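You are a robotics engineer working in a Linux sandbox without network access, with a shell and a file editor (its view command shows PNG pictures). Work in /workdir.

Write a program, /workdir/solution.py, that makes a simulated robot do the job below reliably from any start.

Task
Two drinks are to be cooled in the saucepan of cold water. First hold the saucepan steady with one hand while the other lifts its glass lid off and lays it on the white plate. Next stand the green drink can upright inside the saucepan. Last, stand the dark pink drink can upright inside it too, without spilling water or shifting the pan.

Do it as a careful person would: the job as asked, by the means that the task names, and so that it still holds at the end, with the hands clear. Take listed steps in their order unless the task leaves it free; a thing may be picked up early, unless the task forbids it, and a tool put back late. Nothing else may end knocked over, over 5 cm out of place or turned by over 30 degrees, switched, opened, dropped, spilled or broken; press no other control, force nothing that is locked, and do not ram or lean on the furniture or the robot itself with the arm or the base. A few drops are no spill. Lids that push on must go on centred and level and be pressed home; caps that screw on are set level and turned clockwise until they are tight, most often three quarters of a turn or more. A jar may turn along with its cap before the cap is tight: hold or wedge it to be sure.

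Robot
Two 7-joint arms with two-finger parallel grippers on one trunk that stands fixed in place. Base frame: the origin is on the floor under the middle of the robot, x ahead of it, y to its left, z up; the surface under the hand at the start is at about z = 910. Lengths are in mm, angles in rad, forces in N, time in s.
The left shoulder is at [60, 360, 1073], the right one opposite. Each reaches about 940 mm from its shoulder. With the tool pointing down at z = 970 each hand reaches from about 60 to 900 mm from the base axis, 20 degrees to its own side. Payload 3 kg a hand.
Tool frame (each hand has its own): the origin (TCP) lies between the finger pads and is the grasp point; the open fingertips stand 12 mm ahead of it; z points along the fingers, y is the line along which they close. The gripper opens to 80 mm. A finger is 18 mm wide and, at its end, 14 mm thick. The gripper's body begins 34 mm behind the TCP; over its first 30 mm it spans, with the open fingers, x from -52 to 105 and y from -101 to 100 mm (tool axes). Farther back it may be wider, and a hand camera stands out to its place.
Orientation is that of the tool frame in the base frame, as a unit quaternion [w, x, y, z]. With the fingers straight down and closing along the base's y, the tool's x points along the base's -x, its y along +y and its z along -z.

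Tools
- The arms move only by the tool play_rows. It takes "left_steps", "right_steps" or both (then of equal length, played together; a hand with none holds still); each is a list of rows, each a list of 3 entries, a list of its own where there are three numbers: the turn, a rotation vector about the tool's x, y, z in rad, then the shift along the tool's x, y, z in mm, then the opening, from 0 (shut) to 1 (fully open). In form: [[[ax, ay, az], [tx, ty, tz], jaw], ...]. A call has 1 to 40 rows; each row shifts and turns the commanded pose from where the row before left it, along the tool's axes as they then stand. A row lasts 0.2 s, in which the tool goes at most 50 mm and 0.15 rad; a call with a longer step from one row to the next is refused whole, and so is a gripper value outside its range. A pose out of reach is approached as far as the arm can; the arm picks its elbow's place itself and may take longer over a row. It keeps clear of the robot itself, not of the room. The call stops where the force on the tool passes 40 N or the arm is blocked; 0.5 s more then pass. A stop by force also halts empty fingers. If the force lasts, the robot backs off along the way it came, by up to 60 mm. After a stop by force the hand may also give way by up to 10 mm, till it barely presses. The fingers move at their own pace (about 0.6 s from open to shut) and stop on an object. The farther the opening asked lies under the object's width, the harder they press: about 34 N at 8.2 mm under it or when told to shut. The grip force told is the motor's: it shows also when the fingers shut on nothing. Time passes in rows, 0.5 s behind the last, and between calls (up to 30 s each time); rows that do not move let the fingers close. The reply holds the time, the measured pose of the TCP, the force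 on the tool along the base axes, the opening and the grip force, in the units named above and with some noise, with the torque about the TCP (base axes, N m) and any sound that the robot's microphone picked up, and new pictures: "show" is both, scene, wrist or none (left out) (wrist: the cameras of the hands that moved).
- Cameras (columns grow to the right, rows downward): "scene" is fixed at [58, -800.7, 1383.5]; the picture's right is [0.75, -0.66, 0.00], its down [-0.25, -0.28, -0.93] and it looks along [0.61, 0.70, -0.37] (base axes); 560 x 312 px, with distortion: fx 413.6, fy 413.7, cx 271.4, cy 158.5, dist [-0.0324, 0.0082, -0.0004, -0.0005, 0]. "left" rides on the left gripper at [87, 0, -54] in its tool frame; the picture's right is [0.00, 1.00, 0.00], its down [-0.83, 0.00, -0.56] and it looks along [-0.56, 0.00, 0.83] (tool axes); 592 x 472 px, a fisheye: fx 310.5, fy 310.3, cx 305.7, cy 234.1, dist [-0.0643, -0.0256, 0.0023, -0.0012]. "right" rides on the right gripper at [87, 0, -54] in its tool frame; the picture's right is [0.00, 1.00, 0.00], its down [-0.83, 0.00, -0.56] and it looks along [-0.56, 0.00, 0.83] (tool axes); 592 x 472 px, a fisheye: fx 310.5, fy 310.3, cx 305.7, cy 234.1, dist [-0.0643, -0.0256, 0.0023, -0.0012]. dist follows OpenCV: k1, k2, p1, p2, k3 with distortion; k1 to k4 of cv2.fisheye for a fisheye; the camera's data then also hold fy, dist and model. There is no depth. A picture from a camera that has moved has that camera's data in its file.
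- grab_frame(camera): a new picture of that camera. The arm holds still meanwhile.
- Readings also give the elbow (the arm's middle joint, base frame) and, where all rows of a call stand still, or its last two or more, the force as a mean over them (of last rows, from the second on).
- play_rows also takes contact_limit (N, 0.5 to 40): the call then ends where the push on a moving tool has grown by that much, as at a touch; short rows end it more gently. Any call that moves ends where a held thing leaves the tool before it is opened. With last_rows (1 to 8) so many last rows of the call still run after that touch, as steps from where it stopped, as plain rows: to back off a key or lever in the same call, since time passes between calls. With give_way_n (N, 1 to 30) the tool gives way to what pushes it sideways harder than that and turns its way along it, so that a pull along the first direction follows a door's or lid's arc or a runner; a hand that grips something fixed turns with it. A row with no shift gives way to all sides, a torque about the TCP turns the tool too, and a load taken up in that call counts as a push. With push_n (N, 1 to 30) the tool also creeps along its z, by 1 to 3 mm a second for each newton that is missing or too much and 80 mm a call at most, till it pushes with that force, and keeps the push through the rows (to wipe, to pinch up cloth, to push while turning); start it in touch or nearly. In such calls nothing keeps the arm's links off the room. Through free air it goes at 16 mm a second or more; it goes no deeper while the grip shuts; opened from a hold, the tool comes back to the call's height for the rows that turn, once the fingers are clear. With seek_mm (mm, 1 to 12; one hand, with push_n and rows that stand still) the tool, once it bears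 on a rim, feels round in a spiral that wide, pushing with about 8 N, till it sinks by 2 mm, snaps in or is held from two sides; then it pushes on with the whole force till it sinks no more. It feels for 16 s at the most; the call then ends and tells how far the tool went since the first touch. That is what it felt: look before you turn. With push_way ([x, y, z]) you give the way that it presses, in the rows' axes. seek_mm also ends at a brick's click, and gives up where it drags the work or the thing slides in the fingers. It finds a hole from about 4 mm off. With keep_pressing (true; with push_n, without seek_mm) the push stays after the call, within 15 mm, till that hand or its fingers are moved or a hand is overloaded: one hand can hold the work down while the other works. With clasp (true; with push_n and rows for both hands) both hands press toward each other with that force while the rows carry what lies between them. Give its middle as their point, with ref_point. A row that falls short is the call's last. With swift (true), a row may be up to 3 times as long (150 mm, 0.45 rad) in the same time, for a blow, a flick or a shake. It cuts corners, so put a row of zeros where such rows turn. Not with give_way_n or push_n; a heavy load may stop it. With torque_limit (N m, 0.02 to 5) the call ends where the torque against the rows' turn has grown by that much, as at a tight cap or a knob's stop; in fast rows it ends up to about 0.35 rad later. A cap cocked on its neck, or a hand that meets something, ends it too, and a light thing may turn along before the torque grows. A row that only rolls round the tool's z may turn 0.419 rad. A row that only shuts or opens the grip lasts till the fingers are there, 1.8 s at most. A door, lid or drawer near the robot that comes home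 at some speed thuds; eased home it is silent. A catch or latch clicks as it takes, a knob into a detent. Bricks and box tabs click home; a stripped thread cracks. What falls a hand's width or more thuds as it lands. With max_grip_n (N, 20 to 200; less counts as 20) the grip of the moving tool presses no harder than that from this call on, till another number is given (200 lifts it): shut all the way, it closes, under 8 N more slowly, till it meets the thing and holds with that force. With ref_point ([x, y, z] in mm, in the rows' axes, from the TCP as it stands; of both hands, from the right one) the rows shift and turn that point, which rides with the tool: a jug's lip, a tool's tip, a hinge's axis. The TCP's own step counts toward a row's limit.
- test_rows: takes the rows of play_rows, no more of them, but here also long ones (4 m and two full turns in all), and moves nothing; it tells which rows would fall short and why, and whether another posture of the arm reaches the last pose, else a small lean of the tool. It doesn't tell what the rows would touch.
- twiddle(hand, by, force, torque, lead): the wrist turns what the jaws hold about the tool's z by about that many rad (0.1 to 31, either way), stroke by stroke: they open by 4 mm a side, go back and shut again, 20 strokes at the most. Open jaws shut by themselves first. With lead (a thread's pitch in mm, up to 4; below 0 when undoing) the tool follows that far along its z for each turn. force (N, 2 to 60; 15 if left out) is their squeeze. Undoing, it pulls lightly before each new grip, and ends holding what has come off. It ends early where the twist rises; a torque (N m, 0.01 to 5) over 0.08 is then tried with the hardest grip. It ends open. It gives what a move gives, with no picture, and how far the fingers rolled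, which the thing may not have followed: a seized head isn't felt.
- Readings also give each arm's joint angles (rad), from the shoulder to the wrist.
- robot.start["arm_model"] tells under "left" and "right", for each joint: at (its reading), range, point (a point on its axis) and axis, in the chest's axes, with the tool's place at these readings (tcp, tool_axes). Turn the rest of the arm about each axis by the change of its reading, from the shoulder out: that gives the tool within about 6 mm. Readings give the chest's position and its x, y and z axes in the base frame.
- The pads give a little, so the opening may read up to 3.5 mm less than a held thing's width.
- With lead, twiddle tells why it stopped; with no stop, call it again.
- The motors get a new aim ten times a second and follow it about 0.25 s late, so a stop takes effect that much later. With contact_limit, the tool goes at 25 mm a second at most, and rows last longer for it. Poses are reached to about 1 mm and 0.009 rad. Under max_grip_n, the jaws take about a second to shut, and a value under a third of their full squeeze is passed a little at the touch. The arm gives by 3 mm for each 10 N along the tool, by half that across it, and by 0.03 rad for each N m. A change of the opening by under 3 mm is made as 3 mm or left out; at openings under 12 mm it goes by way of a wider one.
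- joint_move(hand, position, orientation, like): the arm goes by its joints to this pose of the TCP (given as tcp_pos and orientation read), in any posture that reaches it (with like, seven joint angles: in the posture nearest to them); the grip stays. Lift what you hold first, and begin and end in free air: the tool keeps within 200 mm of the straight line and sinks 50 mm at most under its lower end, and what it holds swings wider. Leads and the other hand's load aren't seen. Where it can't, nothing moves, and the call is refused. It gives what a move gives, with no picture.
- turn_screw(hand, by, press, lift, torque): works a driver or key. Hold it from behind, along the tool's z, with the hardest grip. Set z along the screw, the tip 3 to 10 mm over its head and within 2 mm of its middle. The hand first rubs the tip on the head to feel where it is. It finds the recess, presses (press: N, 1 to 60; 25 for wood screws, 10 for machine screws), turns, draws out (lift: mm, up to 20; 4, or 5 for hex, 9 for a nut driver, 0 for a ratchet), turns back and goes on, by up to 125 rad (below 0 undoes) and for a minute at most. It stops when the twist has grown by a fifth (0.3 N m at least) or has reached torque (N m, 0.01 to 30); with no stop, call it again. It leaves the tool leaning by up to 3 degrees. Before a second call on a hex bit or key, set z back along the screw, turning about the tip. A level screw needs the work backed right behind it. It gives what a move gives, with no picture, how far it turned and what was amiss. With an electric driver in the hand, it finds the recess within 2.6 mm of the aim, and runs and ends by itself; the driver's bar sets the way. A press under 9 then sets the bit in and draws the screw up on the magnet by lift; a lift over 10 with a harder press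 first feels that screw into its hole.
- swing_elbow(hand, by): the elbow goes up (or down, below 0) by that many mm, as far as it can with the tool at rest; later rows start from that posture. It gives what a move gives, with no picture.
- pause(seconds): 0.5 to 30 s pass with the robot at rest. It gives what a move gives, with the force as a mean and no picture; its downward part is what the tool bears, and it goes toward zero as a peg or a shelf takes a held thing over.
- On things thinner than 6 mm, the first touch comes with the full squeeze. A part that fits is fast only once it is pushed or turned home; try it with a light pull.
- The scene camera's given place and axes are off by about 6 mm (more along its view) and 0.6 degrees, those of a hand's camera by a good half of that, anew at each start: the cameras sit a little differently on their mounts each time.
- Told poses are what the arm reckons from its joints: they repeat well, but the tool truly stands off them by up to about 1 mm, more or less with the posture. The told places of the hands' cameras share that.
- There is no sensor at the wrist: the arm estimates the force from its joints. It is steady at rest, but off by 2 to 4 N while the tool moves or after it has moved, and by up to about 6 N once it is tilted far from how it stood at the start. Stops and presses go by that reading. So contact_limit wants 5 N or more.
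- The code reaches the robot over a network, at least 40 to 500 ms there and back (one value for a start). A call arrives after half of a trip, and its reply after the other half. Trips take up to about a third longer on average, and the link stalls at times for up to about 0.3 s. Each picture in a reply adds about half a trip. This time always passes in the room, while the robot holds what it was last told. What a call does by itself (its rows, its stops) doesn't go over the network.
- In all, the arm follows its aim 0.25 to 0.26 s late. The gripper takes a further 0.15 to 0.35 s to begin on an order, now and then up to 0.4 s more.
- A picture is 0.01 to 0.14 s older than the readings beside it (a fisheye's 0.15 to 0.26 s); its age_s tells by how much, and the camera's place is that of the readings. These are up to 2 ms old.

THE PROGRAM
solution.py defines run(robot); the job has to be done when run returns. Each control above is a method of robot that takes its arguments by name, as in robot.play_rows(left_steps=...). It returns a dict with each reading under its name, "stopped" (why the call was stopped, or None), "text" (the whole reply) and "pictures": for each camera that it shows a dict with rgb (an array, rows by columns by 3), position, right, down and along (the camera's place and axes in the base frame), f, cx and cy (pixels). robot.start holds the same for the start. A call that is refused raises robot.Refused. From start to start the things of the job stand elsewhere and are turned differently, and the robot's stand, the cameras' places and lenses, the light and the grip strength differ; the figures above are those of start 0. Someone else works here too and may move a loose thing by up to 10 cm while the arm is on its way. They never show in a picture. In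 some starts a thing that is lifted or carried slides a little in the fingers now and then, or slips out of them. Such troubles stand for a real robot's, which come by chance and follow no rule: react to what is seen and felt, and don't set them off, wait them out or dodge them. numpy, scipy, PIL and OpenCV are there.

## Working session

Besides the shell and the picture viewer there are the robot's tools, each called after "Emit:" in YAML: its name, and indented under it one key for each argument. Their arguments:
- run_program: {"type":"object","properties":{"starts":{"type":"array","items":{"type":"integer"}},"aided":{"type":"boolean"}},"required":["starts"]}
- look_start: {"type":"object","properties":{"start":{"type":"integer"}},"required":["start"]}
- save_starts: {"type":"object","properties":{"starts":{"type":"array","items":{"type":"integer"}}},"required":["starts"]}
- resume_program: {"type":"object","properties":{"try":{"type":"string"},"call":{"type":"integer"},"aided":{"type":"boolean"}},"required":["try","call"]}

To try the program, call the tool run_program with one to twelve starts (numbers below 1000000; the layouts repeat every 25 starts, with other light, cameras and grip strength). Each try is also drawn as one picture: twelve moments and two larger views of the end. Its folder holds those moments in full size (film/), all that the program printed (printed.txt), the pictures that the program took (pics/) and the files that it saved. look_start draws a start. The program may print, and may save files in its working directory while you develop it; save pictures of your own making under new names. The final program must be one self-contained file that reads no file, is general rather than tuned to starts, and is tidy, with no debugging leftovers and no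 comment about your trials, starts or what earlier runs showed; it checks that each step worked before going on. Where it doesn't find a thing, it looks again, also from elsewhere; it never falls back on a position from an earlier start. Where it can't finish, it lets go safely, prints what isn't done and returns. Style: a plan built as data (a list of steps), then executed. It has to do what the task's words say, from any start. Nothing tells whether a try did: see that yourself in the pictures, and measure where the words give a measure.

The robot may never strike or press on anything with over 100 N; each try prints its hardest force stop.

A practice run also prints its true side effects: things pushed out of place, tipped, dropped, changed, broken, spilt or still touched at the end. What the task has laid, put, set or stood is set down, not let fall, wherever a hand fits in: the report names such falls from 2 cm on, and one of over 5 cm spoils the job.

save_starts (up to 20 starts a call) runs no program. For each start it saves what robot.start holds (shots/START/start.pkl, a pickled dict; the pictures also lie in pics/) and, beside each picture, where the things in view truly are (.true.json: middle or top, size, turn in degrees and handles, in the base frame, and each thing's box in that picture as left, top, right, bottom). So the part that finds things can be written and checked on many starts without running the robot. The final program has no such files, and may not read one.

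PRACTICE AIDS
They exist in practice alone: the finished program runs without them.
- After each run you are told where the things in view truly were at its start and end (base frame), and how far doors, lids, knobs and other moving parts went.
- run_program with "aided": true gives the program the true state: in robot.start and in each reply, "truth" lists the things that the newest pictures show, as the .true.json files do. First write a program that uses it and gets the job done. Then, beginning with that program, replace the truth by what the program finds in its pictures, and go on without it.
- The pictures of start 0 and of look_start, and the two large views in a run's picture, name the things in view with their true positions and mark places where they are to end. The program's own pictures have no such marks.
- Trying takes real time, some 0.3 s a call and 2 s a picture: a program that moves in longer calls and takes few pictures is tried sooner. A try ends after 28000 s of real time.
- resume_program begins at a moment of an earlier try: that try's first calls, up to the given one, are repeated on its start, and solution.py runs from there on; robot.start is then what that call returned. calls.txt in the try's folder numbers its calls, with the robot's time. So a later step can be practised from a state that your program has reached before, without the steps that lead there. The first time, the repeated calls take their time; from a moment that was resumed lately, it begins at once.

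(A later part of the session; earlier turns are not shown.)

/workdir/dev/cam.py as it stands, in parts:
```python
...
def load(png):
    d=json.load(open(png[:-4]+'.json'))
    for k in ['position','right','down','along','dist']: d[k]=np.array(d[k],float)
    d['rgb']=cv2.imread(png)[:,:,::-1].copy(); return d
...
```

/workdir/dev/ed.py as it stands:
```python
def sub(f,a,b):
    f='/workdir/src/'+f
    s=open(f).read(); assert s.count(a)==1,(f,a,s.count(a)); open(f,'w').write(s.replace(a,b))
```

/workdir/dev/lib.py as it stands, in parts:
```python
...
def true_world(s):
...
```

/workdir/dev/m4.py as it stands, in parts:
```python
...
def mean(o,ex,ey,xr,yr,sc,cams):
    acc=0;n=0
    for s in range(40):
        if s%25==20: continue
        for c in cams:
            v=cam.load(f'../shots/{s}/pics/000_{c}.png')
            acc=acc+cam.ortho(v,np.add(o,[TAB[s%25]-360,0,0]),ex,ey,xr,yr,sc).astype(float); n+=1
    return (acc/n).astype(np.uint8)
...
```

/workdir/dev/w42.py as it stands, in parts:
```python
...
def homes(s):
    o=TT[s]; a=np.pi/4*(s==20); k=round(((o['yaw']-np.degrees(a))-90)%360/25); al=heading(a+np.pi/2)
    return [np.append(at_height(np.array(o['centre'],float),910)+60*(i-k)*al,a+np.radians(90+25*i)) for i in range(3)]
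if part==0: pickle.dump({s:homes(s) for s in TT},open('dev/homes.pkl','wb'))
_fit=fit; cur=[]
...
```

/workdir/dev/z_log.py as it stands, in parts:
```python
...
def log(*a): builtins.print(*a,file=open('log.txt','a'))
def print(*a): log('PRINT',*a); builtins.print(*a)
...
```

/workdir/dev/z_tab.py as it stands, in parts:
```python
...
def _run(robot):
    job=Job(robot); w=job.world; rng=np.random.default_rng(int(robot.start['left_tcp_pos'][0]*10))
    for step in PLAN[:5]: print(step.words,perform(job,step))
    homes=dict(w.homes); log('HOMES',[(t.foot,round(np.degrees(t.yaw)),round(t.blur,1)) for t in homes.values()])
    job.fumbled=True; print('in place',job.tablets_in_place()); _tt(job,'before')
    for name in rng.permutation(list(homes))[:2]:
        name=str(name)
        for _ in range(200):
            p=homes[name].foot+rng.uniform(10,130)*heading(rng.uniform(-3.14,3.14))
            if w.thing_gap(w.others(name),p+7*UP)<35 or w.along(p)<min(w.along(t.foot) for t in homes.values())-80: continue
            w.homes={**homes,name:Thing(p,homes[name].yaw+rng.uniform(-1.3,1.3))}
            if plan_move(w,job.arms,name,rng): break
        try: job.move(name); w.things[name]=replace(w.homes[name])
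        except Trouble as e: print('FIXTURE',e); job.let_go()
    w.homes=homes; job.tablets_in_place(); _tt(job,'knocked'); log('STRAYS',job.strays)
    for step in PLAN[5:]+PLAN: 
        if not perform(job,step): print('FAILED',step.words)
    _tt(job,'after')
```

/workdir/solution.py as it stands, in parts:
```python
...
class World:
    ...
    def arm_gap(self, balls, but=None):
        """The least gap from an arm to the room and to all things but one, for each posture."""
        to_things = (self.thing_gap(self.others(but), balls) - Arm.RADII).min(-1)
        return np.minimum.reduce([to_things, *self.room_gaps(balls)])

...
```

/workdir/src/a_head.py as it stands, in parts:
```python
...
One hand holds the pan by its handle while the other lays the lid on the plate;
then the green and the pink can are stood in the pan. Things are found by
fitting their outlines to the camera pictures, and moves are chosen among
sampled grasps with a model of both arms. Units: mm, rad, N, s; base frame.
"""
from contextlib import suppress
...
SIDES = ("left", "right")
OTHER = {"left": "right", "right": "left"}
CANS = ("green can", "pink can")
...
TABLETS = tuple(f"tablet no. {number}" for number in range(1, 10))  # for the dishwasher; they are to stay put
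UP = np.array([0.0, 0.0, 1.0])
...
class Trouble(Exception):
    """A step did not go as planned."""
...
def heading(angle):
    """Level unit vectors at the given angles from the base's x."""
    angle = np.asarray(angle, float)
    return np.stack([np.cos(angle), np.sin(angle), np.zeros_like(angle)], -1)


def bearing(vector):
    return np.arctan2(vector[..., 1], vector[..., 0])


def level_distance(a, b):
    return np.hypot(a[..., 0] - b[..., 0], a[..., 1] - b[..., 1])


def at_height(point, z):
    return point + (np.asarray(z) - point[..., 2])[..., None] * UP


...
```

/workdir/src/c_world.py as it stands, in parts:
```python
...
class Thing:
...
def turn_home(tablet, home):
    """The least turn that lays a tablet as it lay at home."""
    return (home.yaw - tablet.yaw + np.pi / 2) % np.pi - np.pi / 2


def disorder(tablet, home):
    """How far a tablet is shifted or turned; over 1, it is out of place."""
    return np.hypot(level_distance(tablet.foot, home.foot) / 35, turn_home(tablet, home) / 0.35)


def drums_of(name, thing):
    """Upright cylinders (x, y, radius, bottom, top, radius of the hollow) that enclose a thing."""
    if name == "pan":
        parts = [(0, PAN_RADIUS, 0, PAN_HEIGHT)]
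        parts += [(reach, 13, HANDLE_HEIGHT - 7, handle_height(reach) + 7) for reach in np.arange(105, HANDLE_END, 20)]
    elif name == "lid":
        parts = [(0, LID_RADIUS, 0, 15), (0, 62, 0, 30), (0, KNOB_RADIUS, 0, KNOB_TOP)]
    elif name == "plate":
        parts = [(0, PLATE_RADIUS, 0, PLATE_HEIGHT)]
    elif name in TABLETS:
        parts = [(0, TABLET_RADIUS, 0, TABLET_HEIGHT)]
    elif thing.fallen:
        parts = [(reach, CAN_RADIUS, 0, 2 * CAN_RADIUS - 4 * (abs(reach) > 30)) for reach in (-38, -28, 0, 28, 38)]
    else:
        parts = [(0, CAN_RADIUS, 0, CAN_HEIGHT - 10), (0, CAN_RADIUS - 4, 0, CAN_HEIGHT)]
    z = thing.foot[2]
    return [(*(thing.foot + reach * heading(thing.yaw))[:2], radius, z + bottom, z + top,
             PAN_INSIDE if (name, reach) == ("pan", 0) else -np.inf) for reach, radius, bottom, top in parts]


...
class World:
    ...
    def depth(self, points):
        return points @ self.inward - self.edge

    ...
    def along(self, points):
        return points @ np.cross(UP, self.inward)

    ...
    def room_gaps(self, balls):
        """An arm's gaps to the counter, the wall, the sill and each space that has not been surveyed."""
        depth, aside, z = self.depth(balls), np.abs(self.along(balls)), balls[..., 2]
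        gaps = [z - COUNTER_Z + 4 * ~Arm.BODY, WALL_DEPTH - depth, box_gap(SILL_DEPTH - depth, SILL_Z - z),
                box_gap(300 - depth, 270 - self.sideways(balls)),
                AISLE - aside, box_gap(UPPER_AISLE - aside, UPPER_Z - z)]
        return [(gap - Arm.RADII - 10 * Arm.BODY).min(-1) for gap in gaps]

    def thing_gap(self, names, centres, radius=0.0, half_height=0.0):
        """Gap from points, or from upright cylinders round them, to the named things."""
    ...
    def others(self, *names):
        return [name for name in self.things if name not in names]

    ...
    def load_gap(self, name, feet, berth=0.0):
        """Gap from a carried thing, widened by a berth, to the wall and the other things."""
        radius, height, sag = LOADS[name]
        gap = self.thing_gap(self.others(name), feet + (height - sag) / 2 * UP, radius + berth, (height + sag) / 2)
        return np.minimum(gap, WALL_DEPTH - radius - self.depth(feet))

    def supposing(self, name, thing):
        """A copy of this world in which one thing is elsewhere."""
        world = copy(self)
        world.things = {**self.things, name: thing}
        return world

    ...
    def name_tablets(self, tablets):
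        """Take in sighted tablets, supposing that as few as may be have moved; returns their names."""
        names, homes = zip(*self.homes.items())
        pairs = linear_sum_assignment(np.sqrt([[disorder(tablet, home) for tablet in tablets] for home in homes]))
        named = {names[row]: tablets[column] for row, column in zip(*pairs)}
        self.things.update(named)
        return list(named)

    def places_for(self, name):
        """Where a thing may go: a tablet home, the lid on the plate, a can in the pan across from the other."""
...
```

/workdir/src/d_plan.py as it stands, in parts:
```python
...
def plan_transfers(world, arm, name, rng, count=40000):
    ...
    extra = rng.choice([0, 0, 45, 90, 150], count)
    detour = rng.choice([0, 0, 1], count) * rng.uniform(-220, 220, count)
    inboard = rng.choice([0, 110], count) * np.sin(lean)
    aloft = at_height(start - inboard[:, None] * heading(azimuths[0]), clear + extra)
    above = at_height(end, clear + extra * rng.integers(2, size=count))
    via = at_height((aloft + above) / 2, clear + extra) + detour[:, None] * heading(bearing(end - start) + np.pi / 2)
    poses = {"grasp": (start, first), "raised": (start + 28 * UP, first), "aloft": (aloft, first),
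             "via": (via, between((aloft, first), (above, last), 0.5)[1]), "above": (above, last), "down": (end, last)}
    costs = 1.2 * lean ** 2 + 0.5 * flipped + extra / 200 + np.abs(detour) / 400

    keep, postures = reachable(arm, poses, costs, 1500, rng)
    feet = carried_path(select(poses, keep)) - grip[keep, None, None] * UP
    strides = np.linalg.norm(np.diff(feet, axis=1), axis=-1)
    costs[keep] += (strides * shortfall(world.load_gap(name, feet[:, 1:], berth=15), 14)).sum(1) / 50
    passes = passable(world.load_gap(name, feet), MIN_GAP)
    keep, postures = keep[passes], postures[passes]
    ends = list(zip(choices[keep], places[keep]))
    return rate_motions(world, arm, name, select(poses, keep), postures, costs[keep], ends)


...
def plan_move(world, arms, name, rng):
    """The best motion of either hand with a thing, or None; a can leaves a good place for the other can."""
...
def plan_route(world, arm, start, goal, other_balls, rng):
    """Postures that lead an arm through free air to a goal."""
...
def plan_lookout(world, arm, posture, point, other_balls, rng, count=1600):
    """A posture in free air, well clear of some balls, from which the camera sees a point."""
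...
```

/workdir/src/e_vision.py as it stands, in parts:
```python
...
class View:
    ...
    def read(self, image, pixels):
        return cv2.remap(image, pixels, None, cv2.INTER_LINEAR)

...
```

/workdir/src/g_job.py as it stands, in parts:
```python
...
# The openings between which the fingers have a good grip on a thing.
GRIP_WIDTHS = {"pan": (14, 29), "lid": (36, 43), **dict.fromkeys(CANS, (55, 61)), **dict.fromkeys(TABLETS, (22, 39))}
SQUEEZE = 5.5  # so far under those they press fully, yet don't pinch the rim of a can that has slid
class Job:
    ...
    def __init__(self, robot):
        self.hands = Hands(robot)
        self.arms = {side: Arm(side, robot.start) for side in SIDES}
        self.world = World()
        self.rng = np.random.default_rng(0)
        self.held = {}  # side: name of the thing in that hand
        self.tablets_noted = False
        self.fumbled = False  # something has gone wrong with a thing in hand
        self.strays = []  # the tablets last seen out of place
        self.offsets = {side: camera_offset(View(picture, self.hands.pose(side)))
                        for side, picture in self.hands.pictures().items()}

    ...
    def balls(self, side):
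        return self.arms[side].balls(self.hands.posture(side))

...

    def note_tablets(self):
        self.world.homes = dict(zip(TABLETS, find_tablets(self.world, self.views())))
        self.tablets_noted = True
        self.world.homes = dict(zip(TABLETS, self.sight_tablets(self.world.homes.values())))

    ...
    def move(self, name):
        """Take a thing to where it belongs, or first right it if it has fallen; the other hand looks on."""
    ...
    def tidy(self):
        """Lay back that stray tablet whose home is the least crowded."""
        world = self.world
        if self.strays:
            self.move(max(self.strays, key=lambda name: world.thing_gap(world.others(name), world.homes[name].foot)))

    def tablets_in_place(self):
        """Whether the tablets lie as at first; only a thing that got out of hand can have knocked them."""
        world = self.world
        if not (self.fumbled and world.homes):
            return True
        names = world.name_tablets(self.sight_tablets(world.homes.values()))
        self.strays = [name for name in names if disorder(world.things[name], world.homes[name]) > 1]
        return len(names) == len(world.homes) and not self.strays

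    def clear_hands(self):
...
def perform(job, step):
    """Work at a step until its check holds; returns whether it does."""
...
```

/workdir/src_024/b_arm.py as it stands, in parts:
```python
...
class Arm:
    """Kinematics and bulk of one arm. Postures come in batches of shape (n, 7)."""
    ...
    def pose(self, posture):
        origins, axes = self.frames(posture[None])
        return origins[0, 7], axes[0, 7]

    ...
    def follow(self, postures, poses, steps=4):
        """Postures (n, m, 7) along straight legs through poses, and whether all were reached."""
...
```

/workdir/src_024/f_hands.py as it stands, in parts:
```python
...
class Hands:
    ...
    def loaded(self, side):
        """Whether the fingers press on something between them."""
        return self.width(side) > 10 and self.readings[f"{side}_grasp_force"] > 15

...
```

```bash
cd /workdir; for s in 505010 130020 19 13; do echo "== $s"; sed -n '/HOMES/,$p' runs/029_start$s/log.txt | grep -E "HOMES|TABS|STRAYS|PLAN_MOVE [lr]|FIXTURE|STOP|grip [lr]" | cut -c1-210 | head -19; done; grep -c . /tmp/p0; pgrep -fa tplan
```

```text
== 505010
HOMES [(array([ 728.5, -238.7,  910. ]), 93, 0.8), (array([ 729.5, -180.4,  910. ]), 115, 0.8), (array([ 730.1, -119.8,  910. ]), 137, np.float64(0.8))]
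TABS before [([730.0, -241.0], 90.0, 0), ([730.0, -181.0], 115.0, 0), ([730.0, -121.0], 140.0, 0)]
PLAN_MOVE right tablet no. 3 c2.5 lean13 sl0 cam-0.2
PLAN_MOVE right tablet no. 3 c2.5 lean9 sl0 cam-0.2
  220.6 grip r [731.6, -119.4, 925.2] F [0.3, 0.9, -0.4] w 35.6 16.4    
  230.1 sink r [748.8, -14.9, 925.4] F [0.1, 1.0, -0.3] w 35.6 15.8  STOP stopped in row 15 (right hand): the forc  
  231.9 grip r [748.8, -14.8, 925.4] F [0.1, 1.1, -0.2] w 80.0 0.0    
PLAN_MOVE right tablet no. 1 c2.6 lean3 sl0 cam-0.1
PLAN_MOVE right tablet no. 1 c2.6 lean4 sl0 cam-0.1
  257.9 grip r [730.4, -239.8, 925.9] F [0.1, -1.0, -0.4] w 25.7 16.5    
  266.5 sink r [786.9, -297.1, 925.7] F [0.3, -0.2, 1.4] w 25.7 16.6  STOP stopped in row 14 (right hand): the forc  
  268.5 grip r [786.9, -297.0, 925.8] F [0.4, -0.1, 1.2] w 80.0 0.1    
TABS knocked [([787.0, -298.0], 44.0, 0), ([730.0, -181.0], 115.0, 0)]
STRAYS ['tablet no. 1', 'tablet no. 3']
PLAN_MOVE right tablet no. 3 c2.5 lean9 sl0 cam-0.2
  298.5 grip r [748.2, -16.2, 925.3] F [0.9, 0.6, 1.5] w 35.6 16.2    
  308.0 sink r [730.5, -119.6, 925.1] F [1.1, 1.2, 0.4] w 35.6 15.8  STOP stopped in row 15 (right hand): the forc  
  310.0 grip r [730.5, -119.5, 925.1] F [1.0, 1.3, 0.4] w 79.7 0.1    
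PLAN_MOVE right tablet no. 1 c2.6 lean5 sl0 cam-0.1
== 130020
HOMES [(array([708.7, 464.8, 910. ]), 6, np.float64(0.8)), (array([750.7, 422.6, 910. ]), 157, np.float64(0.9)), (array([793.2, 379.4, 910. ]), 135, np.float64(1.0))]
TABS before [([708.0, 466.0], -175.0, 0), ([750.0, 424.0], 160.0, 0), ([792.0, 381.0], 135.0, 0)]
PLAN_MOVE left tablet no. 1 c2.7 lean5 sl0 cam-0.1
PLAN_MOVE left tablet no. 1 c2.6 lean2 sl0 cam-0.0
  209.2 grip l [707.4, 466.4, 925.8] F [0.3, 0.2, -0.6] w 35.7 20.0    
  218.3 sink l [780.9, 508.5, 925.6] F [0.1, 1.0, 0.2] w 35.7 20.1  STOP stopped in row 14 (left hand): the force  
  220.1 grip l [780.9, 508.4, 925.6] F [0.0, 0.9, 0.3] w 79.5 0.0    
PLAN_MOVE left tablet no. 2 c3.4 lean13 sl0 cam-0.2
PLAN_MOVE left tablet no. 2 c3.3 lean13 sl0 cam-0.2
  243.4 grip l [751.5, 422.7, 925.6] F [0.2, 1.3, -0.8] w 25.8 19.6    
  252.7 sink l [806.8, 452.3, 925.8] F [-0.7, 0.9, -0.3] w 25.8 19.1  STOP stopped in row 14 (left hand): the force  
  254.4 grip l [806.8, 452.2, 925.7] F [0.2, 1.0, -1.1] w 79.5 0.1    
TABS knocked [([780.0, 509.0], 121.0, 0), ([806.0, 454.0], 110.0, 0), ([792.0, 381.0], 135.0, 0)]
STRAYS ['tablet no. 1', 'tablet no. 2']
  268.3 grip l [697.9, 433.8, 1272.9] F [-0.3, 0.4, -1.0] w 79.5 0.1    
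  269.4 grip r [683.7, 124.3, 1257.7] F [-0.2, 0.5, 0.2] w 79.5 0.0    
  275.2 grip l [701.7, 432.8, 1269.8] F [-1.1, 0.0, -1.2] w 79.5 0.1    
  276.4 grip r [683.7, 124.2, 1257.7] F [-0.3, 0.4, 0.1] w 79.5 0.1    
  294.8 grip l [691.4, 295.4, 1310.7] F [-0.2, 1.4, -0.9] w 79.5 0.1    
== 19
HOMES [(array([ 628.7, -180.2,  910. ]), 112, np.float64(0.8)), (array([ 628.5, -120.6,  910. ]), 138, np.float64(0.9)), (array([ 629.2, -240.9,  910. ]), 89, np.float64(0.9))]
TABS before [([630.0, -120.0], 140.0, 0), ([630.0, -180.0], 115.0, 0), ([630.0, -240.0], 90.0, 0)]
PLAN_MOVE right tablet no. 2 c3.1 lean10 sl0 cam-0.2
PLAN_MOVE right tablet no. 2 c3.4 lean4 sl0 cam-0.1
  268.2 grip r [629.2, -121.2, 925.7] F [2.4, 1.0, -1.0] w 35.6 21.2    
  277.0 sink r [597.9, -105.4, 925.5] F [2.4, -0.2, -0.7] w 35.6 21.3  STOP stopped in row 15 (right hand): the forc  
  279.1 grip r [597.9, -105.4, 925.5] F [2.4, 0.7, -2.3] w 80.0 0.0    
PLAN_MOVE right tablet no. 1 c2.6 lean17 sl0 cam-0.3
PLAN_MOVE right tablet no. 1 c2.6 lean17 sl0 cam-0.3
  305.7 grip r [629.9, -181.3, 925.3] F [3.0, 0.7, -0.3] w 25.6 19.6    
  314.7 sink r [661.3, -157.6, 925.4] F [1.6, -0.9, -0.6] w 25.6 19.5  STOP stopped in row 14 (right hand): the forc  
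  316.8 grip r [661.3, -157.6, 925.4] F [1.7, -0.9, -1.1] w 80.0 0.0    
TABS knocked [([630.0, -240.0], 90.0, 0), ([661.0, -157.0], 146.0, 0), ([599.0, -105.0], 101.0, 0)]
STRAYS ['tablet no. 1', 'tablet no. 2']
  334.1 grip l [550.9, 150.4, 1379.2] F [1.3, -1.0, 0.6] w 79.6 0.1    
  335.3 grip r [609.2, -256.3, 1286.2] F [1.2, 0.9, 0.1] w 80.0 0.1    
  342.8 grip l [551.0, 150.5, 1379.2] F [2.3, -0.6, 0.9] w 79.6 0.1    
  344.1 grip r [555.1, -314.5, 1268.8] F [1.7, 0.9, -1.4] w 80.0 0.0    
  356.6 grip l [378.7, 382.2, 1357.4] F [1.2, -1.7, 0.0] w 79.6 0.1    
== 13
HOMES [(array([ 823.5, -172.5,  910. ]), 140, np.float64(0.8)), (array([ 826.9, -230.6,  910. ]), 115, np.float64(0.9)), (array([ 825.7, -289.5,  910. ]), 91, np.float64(1.0))]
TABS before [([830.0, -171.0], 140.0, 0), ([830.0, -231.0], 115.0, 0), ([830.0, -291.0], 90.0, 0)]
PRINT FIXTURE neither hand has a way to move the tablet no. 3
  225.8 grip r [691.8, -192.7, 1263.6] F [-1.3, 0.0, -0.4] w 79.9 0.1    
  227.1 grip l [471.2, -108.0, 1165.1] F [-2.0, 1.4, 0.1] w 79.7 0.0    
PLAN_MOVE right tablet no. 2 c4.3 lean28 sl0 cam0.5
PLAN_MOVE right tablet no. 2 c3.9 lean29 sl0 cam0.5
  252.7 grip r [829.9, -230.5, 925.0] F [-1.5, -0.2, 0.1] w 25.7 19.3    
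  262.1 sink r [925.9, -283.2, 924.8] F [-0.6, -0.2, 1.0] w 25.7 19.2  STOP stopped in row 15 (right hand): the forc  
  263.9 grip r [926.2, -283.8, 924.8] F [-0.7, -0.2, 0.3] w 79.9 0.1    
TABS knocked [([830.0, -291.0], 90.0, 0), ([830.0, -171.0], 140.0, 0), ([927.0, -284.0], 155.0, 0)]
STRAYS ['tablet no. 2']
PLAN_MOVE right tablet no. 2 c4.0 lean33 sl0 cam0.5
  297.5 grip r [925.8, -282.8, 925.6] F [-1.2, -0.3, 1.4] w 25.7 19.2    
  308.6 sink r [827.4, -231.1, 925.6] F [-0.4, -0.7, 0.9] w 25.7 19.0  STOP stopped in row 15 (right hand): the forc  
  310.6 grip r [826.9, -231.6, 925.2] F [-1.0, -0.4, 0.0] w 79.9 0.0    
TABS after []
13
```

```bash
cd /workdir; tail -1 /tmp/p0 | cut -c1-150; cat > dev/w46.py <<'E'
exec(open('/workdir/dev/lib.py').read())
def done_world(s):
    st,w=true_world(s); arms={h:Arm(h,st) for h in SIDES}
    w.things['lid']=Thing(w.places_for('lid')[0])
    for c in CANS: w.things[c]=Thing(w.places_for(c)[0])
    return w,arms
T=lambda x,y,a:Thing(np.array([x,y,910.]),np.radians(a))
if __name__=='__main__' and len(sys.argv)==1:
    w,arms=done_world(20); rng=np.random.default_rng(0)
    w.homes=dict(zip(TABLETS,[T(708.7,464.8,6),T(750.7,422.6,157),T(793,379,135)])); w.things.update(zip(TABLETS,[T(780,509,121),T(806,454,110),T(792,381,135)]))
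    import inspect
    def tr(fr,ev,arg):
        if fr.f_code.co_name=='rate_motions':
            def loc(fr,ev,arg):
                L=fr.f_locals
                if ev=='return' and 'gap' in L: print(L['arm'].side,len(L['postures']),L['fine'].sum(),L['reached'].sum(),'gap',np.sort(L['gap'])[-3:],'palm',np.sort(L['palm_gap'])[-3:],L['sound'].sum())
                return loc
            return loc
    sys.settrace(tr); print(plan_move(w,arms,TABLETS[0],rng) is not None)
E
python3 dev/w46.py; sed -n '/STRAYS/,$p' runs/029_start130020/log.txt | grep -E "FIND_TAB|PLAN_MOVE" | head -4;  grep FIND_COUNTER runs/029_start130020/log.txt
```

```text
12 hold r c3.7 lean51 sl-49 cam0.2 lid l c0.5 lean20 cam-0.3 h1074 gap27 | l c1.1 lean26 cam-0.4 h1152 | l c2.7 lean40 cam-0.6 h1198 43s
left 1389 1219 984 gap [-3.59 -3.17 -3.14] palm [31.46 31.46 31.46] 0
False
FIND_TABLETS [(781, 508, 119, 0.8), (794, 380, 135, 0.8), (806, 453, 107, 0.8)]
PLAN_MOVE None
FIND_TABLETS [(780, 507, 120, 0.8), (794, 380, 135, 0.8), (806, 453, 109, 0.8)]
PLAN_MOVE None
FIND_COUNTER (True, np.float64(470.2867292814984), np.float64(44.68530356175769))
```

```bash
cd /workdir; cat > /tmp/d.py <<'E'
import sys; sys.argv.append('x')
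exec(open('/workdir/dev/w46.py').read())
w,arms=done_world(20); rng=np.random.default_rng(0)
w.homes=dict(zip(TABLETS,[T(708.7,464.8,6),T(750.7,422.6,157),T(793,379,135)])); w.things.update(zip(TABLETS,[T(780,509,121),T(806,454,110),T(792,381,135)]))
def tr(fr,ev,arg):
    if fr.f_code.co_name=='rate_motions':
        def loc(fr,ev,arg):
            L=fr.f_locals
            if ev=='return' and 'gap' in L:
                R=L['poses']['grasp'][1][L['keep']]; az=np.round(np.degrees(bearing(R[:,:,1])))
                for a in np.unique(az):
                    i=np.flatnonzero(az==a); i=i[L['gap'][i].argmax()]; B=L['balls'][i]
                    print(a,(az==a).sum(),L['gap'][i],np.min(w.room_gaps(B),1),{n:(round(float((w.thing_gap([n],B)-Arm.RADII).min())),np.unravel_index((w.thing_gap([n],B)-Arm.RADII).argmin(),B.shape[:2])) for n in TABLETS[1:3]+('pan',)})
            return loc
        return loc
sys.settrace(tr); plan_move(w,arms,TABLETS[0],rng)
E
python3 /tmp/d.py | sed 's/np.int64//g'
```

```text
Traceback (most recent call last):
  File "/tmp/d.py", line 3, in <module>
    w,arms=done_world(20); rng=np.random.default_rng(0)
           ~~~~~~~~~~^^^^
  File "<string>", line 3, in done_world
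  File "<string>", line 12, in true_world
ModuleNotFoundError: No module named 'cam'
```

```bash
cd /workdir; cp /tmp/d.py dev/w47.py; python3 dev/w47.py | sed 's/np.int64//g'
```

```text
-59.0 183 -11.6192626953125 [ -2.3  130.06  91.16 195.52 370.42 276.01] {'tablet no. 2': (-12, ((0), (37))), 'tablet no. 3': (17, ((0), (25))), 'pan': (10, ((27), (14)))}
31.0 352 -3.139299870256309 [  6.5   63.32  -3.14 307.3  429.22 361.9 ] {'tablet no. 2': (34, ((0), (24))), 'tablet no. 3': (50, ((27), (31))), 'pan': (71, ((27), (36)))}
121.0 338 -12.0283203125 [-11.77 148.21  84.75 228.11 412.84 289.65] {'tablet no. 2': (-12, ((0), (39))), 'tablet no. 3': (25, ((0), (31))), 'pan': (24, ((27), (14)))}
```

```bash
cd /workdir; cat > /tmp/e5.py <<'E'
exec(open('/workdir/dev/ed.py').read())
sub('d_plan.py','''    if name in TABLETS:
        square = world.things[name].yaw + np.pi / 2 * rng.integers(4, size=count)
        azimuths = [square, square + turn_home(world.things[name], world.homes[name])]
''','''    skew = rng.uniform(-1, 1, (2, count)) * (name in TABLETS)
    if name in TABLETS:  # the fingers square one that they take a little askew
        square = world.things[name].yaw + np.pi / 2 * rng.integers(4, size=count)
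        azimuths = [square + SKEW[0] * skew[0], square + turn_home(world.things[name], world.homes[name]) + SKEW[1] * skew[1]]
''')
sub('d_plan.py','''extra / 200 + np.abs(detour) / 400
''','''extra / 200 + np.abs(detour) / 400 + (skew ** 2).sum(0)
''')
sub('c_world.py','''        pairs = linear_sum_assignment(np.sqrt([[disorder(tablet, home) for tablet in tablets] for home in homes]))
        named = {names[row]: tablets[column] for row, column in zip(*pairs)}
''','''        shifts = [[level_distance(tablet.foot, home.foot) for tablet in tablets] for home in homes]
        named = {names[row]: tablets[column] for row, column in zip(*linear_sum_assignment(np.sqrt(shifts)))}
''')
sub('g_job.py','''        """Lay back that stray tablet whose home is the least crowded."""
        world = self.world
        if self.strays:
            self.move(max(self.strays, key=lambda name: world.thing_gap(world.others(name), world.homes[name].foot)))
''','''        """Lay back one of the stray tablets whose places are free."""
        ready = [name for name in self.strays if self.world.load_gap(name, self.world.homes[name].foot) > 0]
        if not ready:
            raise Trouble("a tablet is out of sight, or its place is taken")
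        self.move(ready[self.rng.integers(len(ready))])
''')
sub('f_hands.py','''_grasp_force"] > 15''','''_grasp_force"] > 10''')
E
python3 /tmp/e5.py; cat > dev/w48.py <<'E'
import sys; sys.argv.append('x')
exec(open('/workdir/dev/w46.py').read())
H=pickle.load(open('dev/homes.pkl','rb')); part=int(sys.argv[1]); res={}
for s in list(range(25))[part::2]:
    w,arms=done_world(s); w.homes={n:Thing(h[:3],h[3]) for n,h in zip(TABLETS,H[s])}; r=np.random.default_rng(s); row=''
    for k in range(6):
        w.things.update({n:replace(t) for n,t in w.homes.items()}); n=TABLETS[r.choice([2,2,2,1,0])]
        while True:
            p=w.homes[n].foot+r.uniform(5,130)*heading(bearing(w.inward)+r.uniform(-2.6,0.8))
            if w.thing_gap(w.others(n),p+7*UP)>14: break
        w.things[n]=Thing(p,r.uniform(0,3.14)); row+=' '
        for tag,SKEW,op in (('base',(0,0),80),('skew',(.35,.12),80),('narrow',(.35,.12),56)):
            for a in arms.values(): a.ball_places[-4:,1]=np.sign(a.ball_places[-4:,1])*(np.array([48,56,48,56])-(80-op)/2)
            ok=plan_move(w,arms,n,np.random.default_rng(0)) is not None; res.setdefault(tag,[]).append(ok); row+='.x'[not ok]
    if 'x' in row: print(s,row,flush=True)
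print({k:np.mean(v) for k,v in res.items()})
E
export OMP_NUM_THREADS=1 OPENBLAS_NUM_THREADS=1; time (python3 dev/w48.py 0 & python3 dev/w48.py 1; wait)
```

```text
0  ... xxx ... xxx x.. ...
1  ... x.. ... ... ... ...
2  x.. ... ... x.. ... ...
4  ... ... ... ... x.. ...
5  xxx xxx ... ... ... ...
6  ... ... x.. xxx ... x..
8  ... ... ... ... x.. ...
7  xxx ... x.. xxx ... ...
9  x.. xxx xxx xxx xxx xxx
10  xxx ... ... ... ... xxx
11  ... ... ... ... x.. ...
12  ... ... x.. ... ... ...
13  xxx xxx xxx xxx xxx xxx
14  ... xxx ... xxx xxx ...
15  ... x.x ... ... ... ...
17  ... ... xxx ... ... x..
16  ... xxx ... ... ... ...
18  ... ... xxx ... ... ...
19  ... ... ... xxx x.. ...
20  ... ... xxx ... ... ...
21  ... xx. ... ... ... ...
22  ... ... x.. ... x.. ...
23  xxx ... ... ... ... xxx
{'base': np.float64(0.625), 'skew': np.float64(0.7222222222222222), 'narrow': np.float64(0.7222222222222222)}
24  ... ... ... ... x.. ...
{'base': np.float64(0.717948717948718), 'skew': np.float64(0.8589743589743589), 'narrow': np.float64(0.8589743589743589)}
real	4m53.636s
user	9m5.244s
sys	0m26.240s
```

```bash
cd /workdir; cat > /tmp/e6.py <<'E'
exec(open('/workdir/dev/ed.py').read())
sub('d_plan.py','''    skew = rng.uniform(-1, 1, (2, count)) * (name in TABLETS)
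    if name in TABLETS:  # the fingers square one that they take a little askew
        square = world.things[name].yaw + np.pi / 2 * rng.integers(4, size=count)
        azimuths = [square + SKEW[0] * skew[0], square + turn_home(world.things[name], world.homes[name]) + SKEW[1] * skew[1]]
''','''    costs = 1.2 * lean ** 2 + 0.5 * flipped
    if name in TABLETS:  # taken by two opposite faces; it may be gripped and laid a little askew
        square = world.things[name].yaw + np.pi / 2 * rng.integers(4, size=count)
        turn, skews = turn_home(world.things[name], world.homes[name]), rng.uniform(-1, 1, (2, count))
        azimuths = [square + 0.35 * skews[0], square + turn + 0.12 * skews[1]]
        costs += (skews ** 2).sum(0)
''')
sub('d_plan.py','''    costs = 1.2 * lean ** 2 + 0.5 * flipped + extra / 200 + np.abs(detour) / 400 + (skew ** 2).sum(0)
''','''    costs += extra / 200 + np.abs(detour) / 400
''')
sub('g_job.py','(22, 39)','(22, 46)')
E
python3 /tmp/e6.py; python3 - <<'E'
s=open('/workdir/dev/z_tab.py').read()
s=s.replace("if plan_move(w,job.arms,name,rng): break","""back=w.supposing(name,w.homes[name]); back.homes=homes
            if plan_move(w,job.arms,name,rng) and plan_move(back,job.arms,name,rng): break""").replace("range(200)","range(25)").replace("<35 or","<24 or")
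s=s.replace("        if not perform(job,step): print('FAILED',step.words)","        if not perform(job,step): print('FAILED',step.words); break").replace("print(step.words,perform(job,step))","log(step.words,perform(job,step))")
open('/workdir/dev/z_tab.py','w').write(s)
E
python3 dev/bt.py tab
```

```text
(no output)
```

Emit:
run_program:
  starts: [130020,19,17]
  aided: true

```text
start 130020: the program ran to its end; ended at 344 s after 143 calls; force stops 0; side effects: none; picture: runs/030_start130020/film.png
truly, at the start (base frame, mm): saucepan middle [711.0, 188.0, 959.0], turned -19.0 degrees; saucepan lid middle [633.0, 216.0, 1025.0], turned -19.0 degrees; greasy plate middle [348.0, 666.0, 920.0], turned 104.0 degrees; drink can middle [637.0, 511.0, 977.0], turned -48.0 degrees; saucepan top [633.0, 216.0, 915.0], turned -19.0 degrees; drink can middle [878.0, 499.0, 977.0], turned -163.0 degrees
truly, at the end (base frame, mm): saucepan middle [712.0, 188.0, 959.0], turned -20.0 degrees; saucepan lid middle [348.0, 666.0, 952.0], turned 22.0 degrees; greasy plate middle [348.0, 666.0, 920.0], turned 104.0 degrees; drink can middle [671.0, 217.0, 982.0], turned -78.0 degrees; saucepan top [634.0, 216.0, 915.0], turned -20.0 degrees; drink can middle [592.0, 216.0, 982.0], turned 167.0 degrees
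truly, parts that move: top kitchen sink unit drawer slides from 0 (shut) to 475 (open) mm: 0 at the start, 0 to 0 on the way, 0 at the end; second kitchen sink unit drawer slides from 0 (shut) to 475 (open) mm: 0 at the start, 0 to 0 on the way, 0 at the end; tap spout turns from 0 (shut) to 60 (open) degrees: 0 at the start, 0 to 0 on the way, 0 at the end; third kitchen sink unit drawer slides from 0 (shut) to 475 (open) mm: 0 at the start, 0 to 0 on the way, 0 at the end
in place True

start 19: the program ran to its end; ended at 428 s after 170 calls; force stops 0; side effects: none; picture: runs/030_start19/film.png
truly, at the start (base frame, mm): saucepan middle [386.0, -132.0, 959.0], turned 148.0 degrees; saucepan lid middle [457.0, -176.0, 1025.0], turned 148.0 degrees; greasy plate middle [466.0, 260.0, 920.0], turned 102.0 degrees; drink can middle [778.0, 231.0, 977.0], turned -102.0 degrees; saucepan top [457.0, -176.0, 915.0], turned 148.0 degrees; drink can middle [779.0, -1.0, 977.0], turned -74.0 degrees; dishwasher tablet middle [630.0, -240.0, 917.0], turned 90.0 degrees; dishwasher tablet middle [630.0, -180.0, 917.0], turned 115.0 degrees; dishwasher tablet middle [630.0, -120.0, 917.0], turned 140.0 degrees
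truly, at the end (base frame, mm): saucepan middle [386.0, -132.0, 959.0], turned 149.0 degrees; saucepan lid middle [466.0, 259.0, 952.0], turned 162.0 degrees; greasy plate middle [466.0, 260.0, 920.0], turned 102.0 degrees; drink can middle [438.0, -209.0, 982.0], turned 130.0 degrees; saucepan top [457.0, -176.0, 915.0], turned 149.0 degrees; drink can middle [473.0, -144.0, 982.0], turned 151.0 degrees; tap spout middle [742.0, 704.0, 1182.0], turned to 0.0 degrees (shut 0.0, open 60.0); dishwasher tablet middle [628.0, -241.0, 917.0], turned 90.0 degrees; dishwasher tablet middle [630.0, -180.0, 917.0], turned 118.0 degrees; whisk middle [893.0, -586.0, 1412.0], turned 92.0 degrees
truly, parts that move: top kitchen sink unit drawer slides from 0 (shut) to 475 (open) mm: 0 at the start, 0 to 0 on the way, 0 at the end; second kitchen sink unit drawer slides from 0 (shut) to 475 (open) mm: 0 at the start, 0 to 0 on the way, 0 at the end; tap lever turns from 0 (shut) to 40 (open) degrees: -0 at the start, -0 to -0 on the way, -0 at the end; kitchen window sash turns from 0 (shut) to 80 (open) degrees: 0 at the start, 0 to 0 on the way, 0 at the end; tap spout turns from 0 (shut) to 60 (open) degrees: 0 at the start, 0 to 0 on the way, 0 at the end
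Trying to stand the pink can in the pan: the left hand was held up: stopped in row 4 (left hand): the held thing left the tool.
in place True

start 17: the program ran to its end; ended at 356 s after 161 calls; force stops 0; side effects: none; picture: runs/030_start17/film.png
truly, at the start (base frame, mm): saucepan middle [522.0, -347.0, 959.0], turned -119.0 degrees; saucepan lid middle [562.0, -274.0, 1025.0], turned -119.0 degrees; greasy plate middle [688.0, 203.0, 920.0], turned 131.0 degrees; drink can middle [923.0, 152.0, 977.0], turned 109.0 degrees; saucepan top [562.0, -274.0, 915.0], turned -119.0 degrees; drink can middle [794.0, 18.0, 977.0], turned 92.0 degrees; dishwasher tablet middle [780.0, -341.0, 917.0], turned 90.0 degrees; dishwasher tablet middle [780.0, -281.0, 917.0], turned 115.0 degrees; dishwasher tablet middle [780.0, -221.0, 917.0], turned 140.0 degrees
truly, at the end (base frame, mm): saucepan middle [521.0, -347.0, 959.0], turned -119.0 degrees; saucepan lid middle [688.0, 203.0, 952.0], turned -71.0 degrees; greasy plate middle [688.0, 203.0, 920.0], turned 131.0 degrees; drink can middle [562.0, -239.0, 982.0], turned 32.0 degrees; saucepan top [561.0, -274.0, 915.0], turned -119.0 degrees; drink can middle [561.0, -315.0, 982.0], turned 146.0 degrees; dishwasher tablet middle [769.0, -299.0, 917.0], turned 124.0 degrees; dishwasher tablet middle [780.0, -342.0, 917.0], turned 93.0 degrees; dishwasher tablet middle [780.0, -221.0, 917.0], turned 140.0 degrees
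truly, parts that move: top kitchen sink unit drawer slides from 0 (shut) to 475 (open) mm: 0 at the start, 0 to 0 on the way, 0 at the end; second kitchen sink unit drawer slides from 0 (shut) to 475 (open) mm: 0 at the start, 0 to 0 on the way, 0 at the end; tap lever turns from 0 (shut) to 40 (open) degrees: -0 at the start, -0 to -0 on the way, -0 at the end; tap spout turns from 0 (shut) to 60 (open) degrees: 0 at the start, 0 to 0 on the way, 0 at the end
in place True
Trying to lay back any tablet that was knocked: a tablet is out of sight, or its place is taken.
Trying to lay back any tablet that was knocked: a tablet is out of sight, or its place is taken.
Trying to lay back any tablet that was knocked: a tablet is out of sight, or its place is taken.
Trying to lay back any tablet that was knocked: a tablet is out of sight, or its place is taken.
```

```bash
cd /workdir; for s in 130020 19 17; do echo "== $s"; sed -n '/HOMES/,$p' runs/030_start$s/log.txt | grep -E "TABS|STRAYS" | cut -c1-170; done; grep -E "FIND_TAB|PRINT" runs/030_start17/log.txt | cut -c1-130; grep -h PLAN_ROUTE runs/0{29,30}_*/log.txt | sort | uniq -c; grep -B8 -A6 "held thing" runs/030_start19/log.txt | cut -c1-150 | head -24
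```

```text
== 130020
TABS before [([708.0, 466.0], -175.0, 0), ([750.0, 424.0], 160.0, 0), ([792.0, 381.0], 135.0, 0)]
TABS knocked [([731.0, 419.0], -136.0, 0)]
STRAYS ['tablet no. 1', 'tablet no. 2']
TABS after []
== 19
TABS before [([630.0, -120.0], 140.0, 0), ([630.0, -180.0], 115.0, 0), ([630.0, -240.0], 90.0, 0)]
TABS knocked [([630.0, -120.0], 140.0, 0), ([658.0, -272.0], 45.0, 0), ([610.0, -222.0], 148.0, 0)]
STRAYS ['tablet no. 1', 'tablet no. 2']
TABS after [([628.0, -241.0], 90.0, 0), ([630.0, -180.0], 118.0, 0)]
== 17
TABS before [([780.0, -281.0], 115.0, 0), ([780.0, -341.0], 90.0, 0), ([780.0, -221.0], 140.0, 0)]
TABS knocked [([714.0, -384.0], 133.0, 0), ([769.0, -299.0], 124.0, 0), ([780.0, -221.0], 140.0, 0)]
STRAYS ['tablet no. 3']
TABS after [([769.0, -299.0], 124.0, 0), ([780.0, -342.0], 93.0, 0), ([780.0, -221.0], 140.0, 0)]
FIND_TABLETS [(778, -284, 116, 1.3), (778, -346, 90, 1.4), (778, -225, 135, 1.4)]
FIND_TABLETS [(776, -285, 113, 0.8), (776, -226, 140, 0.8), (779, -343, 93, 1.0)]
FIND_TABLETS [(779, -344, 92, 0.8), (777, -286, 114, 0.8), (777, -226, 139, 0.8)]
PRINT in place True
FIND_TABLETS [(714, -385, 131, 0.8), (767, -300, 122, 0.8), (779, -222, 138, 0.8)]
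FIND_TABLETS [(714, -389, 131, 0.8), (766, -305, 124, 0.8), (777, -227, 139, 0.8)]
PRINT Trying to lay back any tablet that was knocked: a tablet is out of sight, or its place is taken.
FIND_TABLETS [(713, -386, 131, 0.8), (766, -304, 122, 0.8), (777, -227, 140, 0.8)]
PRINT Trying to lay back any tablet that was knocked: a tablet is out of sight, or its place is taken.
FIND_TABLETS [(714, -388, 131, 0.8), (778, -228, 140, 0.8), (767, -305, 124, 0.9)]
PRINT Trying to lay back any tablet that was knocked: a tablet is out of sight, or its place is taken.
FIND_TABLETS [(715, -387, 132, 0.8), (777, -226, 139, 0.8), (769, -303, 125, 0.8)]
PRINT Trying to lay back any tablet that was knocked: a tablet is out of sight, or its place is taken.
FIND_TABLETS [(713, -387, 132, 0.8), (768, -302, 124, 0.8), (778, -225, 138, 0.8)]
FIND_TABLETS [(770, -300, 122, 0.8), (781, -344, 92, 0.8), (778, -227, 139, 0.8)]
FIND_TABLETS [(768, -304, 126, 0.8), (779, -345, 96, 0.8), (778, -227, 139, 0.8)]
    340 PLAN_ROUTE 2
      3 PLAN_ROUTE 3
LOOK 20 aim  LID(464,257)e3 pla(465,259) GRE(436,-210)e2 PIN(779,-1)e0 PAN(455,-176,147d)e2
  164.3 close_in l [775.6, 0.3, 1023.2] F [0.7, 0.2, 2.5] w 79.6 0.1    
LOOK 21 aim  LID(464,257)e3 pla(465,259) GRE(436,-210)e2 PIN(778,-1)e1 PAN(455,-176,147d)e2
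  166.8 close_in l [775.6, 0.2, 1023.5] F [0.8, -0.9, 2.1] w 79.6 0.2    
  168.9 grip l [776.5, 0.5, 1023.4] F [-0.1, -1.1, 2.3] w 57.6 21.3    
  171.9 carry l [775.1, 0.5, 1050.3] F [0.1, 0.8, -2.0] w 57.6 21.2    
SLIDE_BETWEEN -0.5
  174.5 carry l [748.8, 17.6, 1089.5] F [2.0, -2.0, 2.3] w 47.6 0.1  STOP stopped in row 4 (left hand): the held t  
PRINT Trying to stand the pink can in the pan: the left hand was held up: stopped in row 4 (left hand): the held thing left the tool.
  175.7 grip r [485.7, -321.0, 1355.6] F [1.0, 0.2, -0.7] w 79.6 0.1    
  177.6 grip l [748.9, 17.6, 1089.6] F [1.8, -1.5, 1.8] w 80.0 0.1    
  180.4 release l [725.1, 70.9, 1197.6] F [1.1, -1.6, 3.0] w 80.0 0.1    
LOOK 24 find  lid(464,257) pla(465,259) GRE(436,-210)e2 pin(778,-1) PAN(456,-177,147d)e2
PLAN_ROUTE 2
  183.6 travel r [580.6, -201.8, 1361.1] F [1.0, -0.2, -0.6] w 79.6 0.0 dq 0.03   
```

```bash
cd /workdir; cat > /tmp/e7.py <<'E'
exec(open('/workdir/dev/ed.py').read())
sub('g_job.py','''        """Lay back one of the stray tablets whose places are free."""
        ready = [name for name in self.strays if self.world.load_gap(name, self.world.homes[name].foot) > 0]
''','''        """Lay back a stray tablet whose place is free or, to make room, one that is only a little off."""
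        free = [name for name in self.disorders if self.world.load_gap(name, self.world.homes[name].foot) > 0]
        strays, nudged = ([name for name in free if self.disorders[name] > least] for least in (1, 0.45))
        ready = strays or nudged
''')
sub('g_job.py','''        self.strays = [name for name in names if disorder(world.things[name], world.homes[name]) > 1]
        return len(names) == len(world.homes) and not self.strays
''','''        self.disorders = {name: disorder(world.things[name], world.homes[name]) for name in names}
        return len(names) == len(world.homes) and max(self.disorders.values()) <= 1
''')
sub('g_job.py','''        self.strays = []  # the tablets last seen out of place''','''        self.disorders = {}  # name of a tablet: how far it was last seen out of place''')
E
python3 /tmp/e7.py; python3 - <<'E'
import json,glob,pickle
seen={}
for s in range(25):
    for c in ('scene','left','right'):
        for o in json.load(open(f'/workdir/shots/{s}/pics/000_{c}.true.json'))['things']:
            if s!=20: seen.setdefault(o['name'],(s,o))
for f in glob.glob('/workdir/runs/028_*/look*.pkl'):
    for o in pickle.load(open(f,'rb'))['truth']: seen.setdefault(o['name'],(10,o))
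for n,(s,o) in seen.items():
    if not any(k in n for k in ('sauce','can','plate','tablet','drawer')): print(s,str(o)[:260])
E
```

```text
2 {'name': 'tap spout', 'centre': [742.0, 504.0, 1182.0], 'handles': [[630.0, 504.0, 1146.0]], 'moves': 'turns', 'axis': [0.0, 0.0, 1.0], 'pivot': [820.0, 504.0, 1002.0], 'now': 0.0, 'shut_open': [0.0, 60.0]}
2 {'name': 'tap lever', 'centre': [820.0, 445.0, 982.0], 'handles': [[820.0, 439.0, 1048.0]], 'moves': 'turns', 'axis': [0.0, -1.0, 0.0], 'pivot': [820.0, 458.0, 962.0], 'now': -0.0, 'shut_open': [0.0, 40.0]}
```

```bash
cd /workdir; cat > dev/w49.py <<'E'
exec(open('/workdir/dev/lib.py').read())
H=pickle.load(open('dev/homes.pkl','rb')); part=int(sys.argv[1]); I=1e4
def boxes(t0): return dict(hood=((-I,-61),(-I,t0-440),(1611,I)),oven=((-I,-67),(-I,t0-545),(0,1147)),cab=((325,I),(t0+1065,I),(1425,I)),tap=((345,570),(t0+930,t0+960),(1100,1300)))
for s in list(range(25))[part::2]:
    st,w=true_world(s); arms={h:Arm(h,st) for h in SIDES}; rng=np.random.default_rng(s); BX=boxes(w.along(H[s][0][:3])); G={k:(I,'') for k in BX}; Q={h:np.array(st[h+'_joint angles']) for h in SIDES}; fails={}; det=0
    def note(h,T,tag):
        B=arms[h].balls(T); P=np.stack([w.depth(B),w.along(B),B[...,2]],-1)
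        for k,b in BX.items():
            b=np.array(b); g=(np.linalg.norm(np.maximum(0,np.maximum(b[:,0]-P,P-b[:,1])),axis=-1)-Arm.RADII).min(); G[k]=min(G[k],(round(g),tag))
    def go(h,goal,tag):
        global det
        r=plan_route(w,arms[h],Q[h],goal,arms[OTHER[h]].balls(Q[OTHER[h]]),rng); det+=len(r)>2
        note(h,np.vstack([np.linspace(a,b,25) for a,b in zip(r,r[1:])]),tag); Q[h]=goal
    def watch(h,p,tag,track=()):
        try: go(h,plan_lookout(w,arms[h],Q[h],p,np.vstack([arms[OTHER[h]].balls(q) for q in [Q[OTHER[h]],*track]]),rng),tag)
        except Trouble as e: k=tag+str(e)[-4:]; fails[k]=fails.get(k,0)+1
    beside=lambda p,d:p+d*heading(rng.uniform(-3.14,3.14))
    for h in SIDES:
        p,R=arms[h].pose(Q[h]); sh=arms[h].shoulder; spot=at_height(sh+max(350,level_distance(p,sh)-110)*heading(bearing(p-sh)),1310)
        T,_=arms[h].follow(Q[h][None],[(p[None],R[None]),(spot[None],R[None])],8); note(h,T[0],'draw'); Q[h]=T[0,-1]
    near=lambda p:min(SIDES,key=lambda h:level_distance(arms[h].shoulder,p))
    for k in range(4):
        p=beside(w.things['lid'].foot-120*heading(0),70); watch(near(p),p,'handle')
        for h in SIDES: a=0.7*arms[h].shoulder; watch(h,beside(a+(250-w.depth(a))*w.inward,180),'survey')
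        p=beside(H[s][1][:3],50); watch(near(p),p,'tab')
        for n in ('plate',*CANS):
            for h in sorted(SIDES,key=lambda h:h!=near(w.things[n].foot)): watch(h,beside(w.things[n].foot,150),'find')
        for h in SIDES+SIDES[:1]: watch(h,arms[h].shoulder+430*heading(0),'back')
    print(s,{k:v for k,v in G.items() if v[0]<90},fails,det,flush=True)
E
export OMP_NUM_THREADS=1 OPENBLAS_NUM_THREADS=1; time (python3 dev/w49.py 0 & python3 dev/w49.py 1; wait)
```

```text
1 {} {} 2
0 {} {} 0
3 {} {} 0
2 {} {} 4
5 {} {} 0
4 {} {} 3
7 {} {} 0
6 {} {} 0
9 {} {} 0
8 {} {} 1
10 {} {} 0
11 {} {} 1
12 {} {} 2
13 {} {} 0
14 {} {} 1
15 {} {} 1
16 {} {} 1
17 {} {} 2
18 {} {} 2
19 {} {} 2
20 {} {} 0
21 {} {} 3
22 {} {} 0
23 {} {} 1
24 {} {} 0
real	0m58.635s
user	1m52.240s
sys	0m0.208s
```

```bash
cd /workdir; cat > dev/w50.py <<'E'
exec(open('/workdir/dev/lib.py').read())
st,w=true_world(10); B=Arm('right',st).balls(np.array([-0.305,-0.405,-0.239,1.414,-0.239,1.766,-0.649])); P=np.stack([w.depth(B),w.along(B),B[...,2]],-1); b=np.array(((-1e4,-61),(-1e4,-680),(1611,1e4)))
print('hood gap',(np.linalg.norm(np.maximum(0,np.maximum(b[:,0]-P,P-b[:,1])),axis=-1)-Arm.RADII).min(),'model gap',w.arm_gap(B))
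E
python3 dev/w50.py; cat > /tmp/e8.py <<'E'
exec(open('/workdir/dev/ed.py').read())
sub('a_head.py','''then the green and the pink can are stood in the pan. Things are found by
fitting their outlines to the camera pictures, and moves are chosen among
sampled grasps with a model of both arms. Units: mm, rad, N, s; base frame.
''','''then the green and the pink can are stood in the pan. What slips is picked up
again, and a tablet that it knocks is laid back. Things are found by fitting
their outlines to the camera pictures, and moves are chosen among sampled
grasps with a model of both arms. Units: mm, rad, N, s; base frame.
''')
sub('g_job.py','''    def note_tablets(self):
''','''    def note_tablets(self):
        """Note how the tablets lie; the first sight of them has to do if no hand can get a better one."""
''')
E
python3 /tmp/e8.py; python3 dev/bt.py final; cat > dev/lint.py <<'E'
import ast,re
s=open('/workdir/solution.py').read(); t=ast.parse(s)
print('lines',s.count('\n'),'long',[i+1 for i,l in enumerate(s.split('\n')) if len(l)>120])
names={n.name for n in ast.walk(t) if isinstance(n,(ast.FunctionDef,ast.ClassDef))}|{n.id for n in ast.walk(t) if isinstance(n,ast.Name) and isinstance(n.ctx,ast.Store)}|{a.asname or a.name for n in ast.walk(t) if isinstance(n,(ast.Import,ast.ImportFrom)) for a in n.names}|{n.attr for n in ast.walk(t) if isinstance(n,ast.Attribute) and isinstance(n.ctx,ast.Store)}
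print('once',[n for n in names if len(re.findall(r'\b'+n+r'\b',s))<2]); print(re.findall(r'open\(|pickle|truth|log\(.[A-Z]',s))
E
python3 dev/lint.py
```

```text
hood gap -7.634142167035243 model gap -98.60540771484375
lines 1697 long []
once []
[]
```

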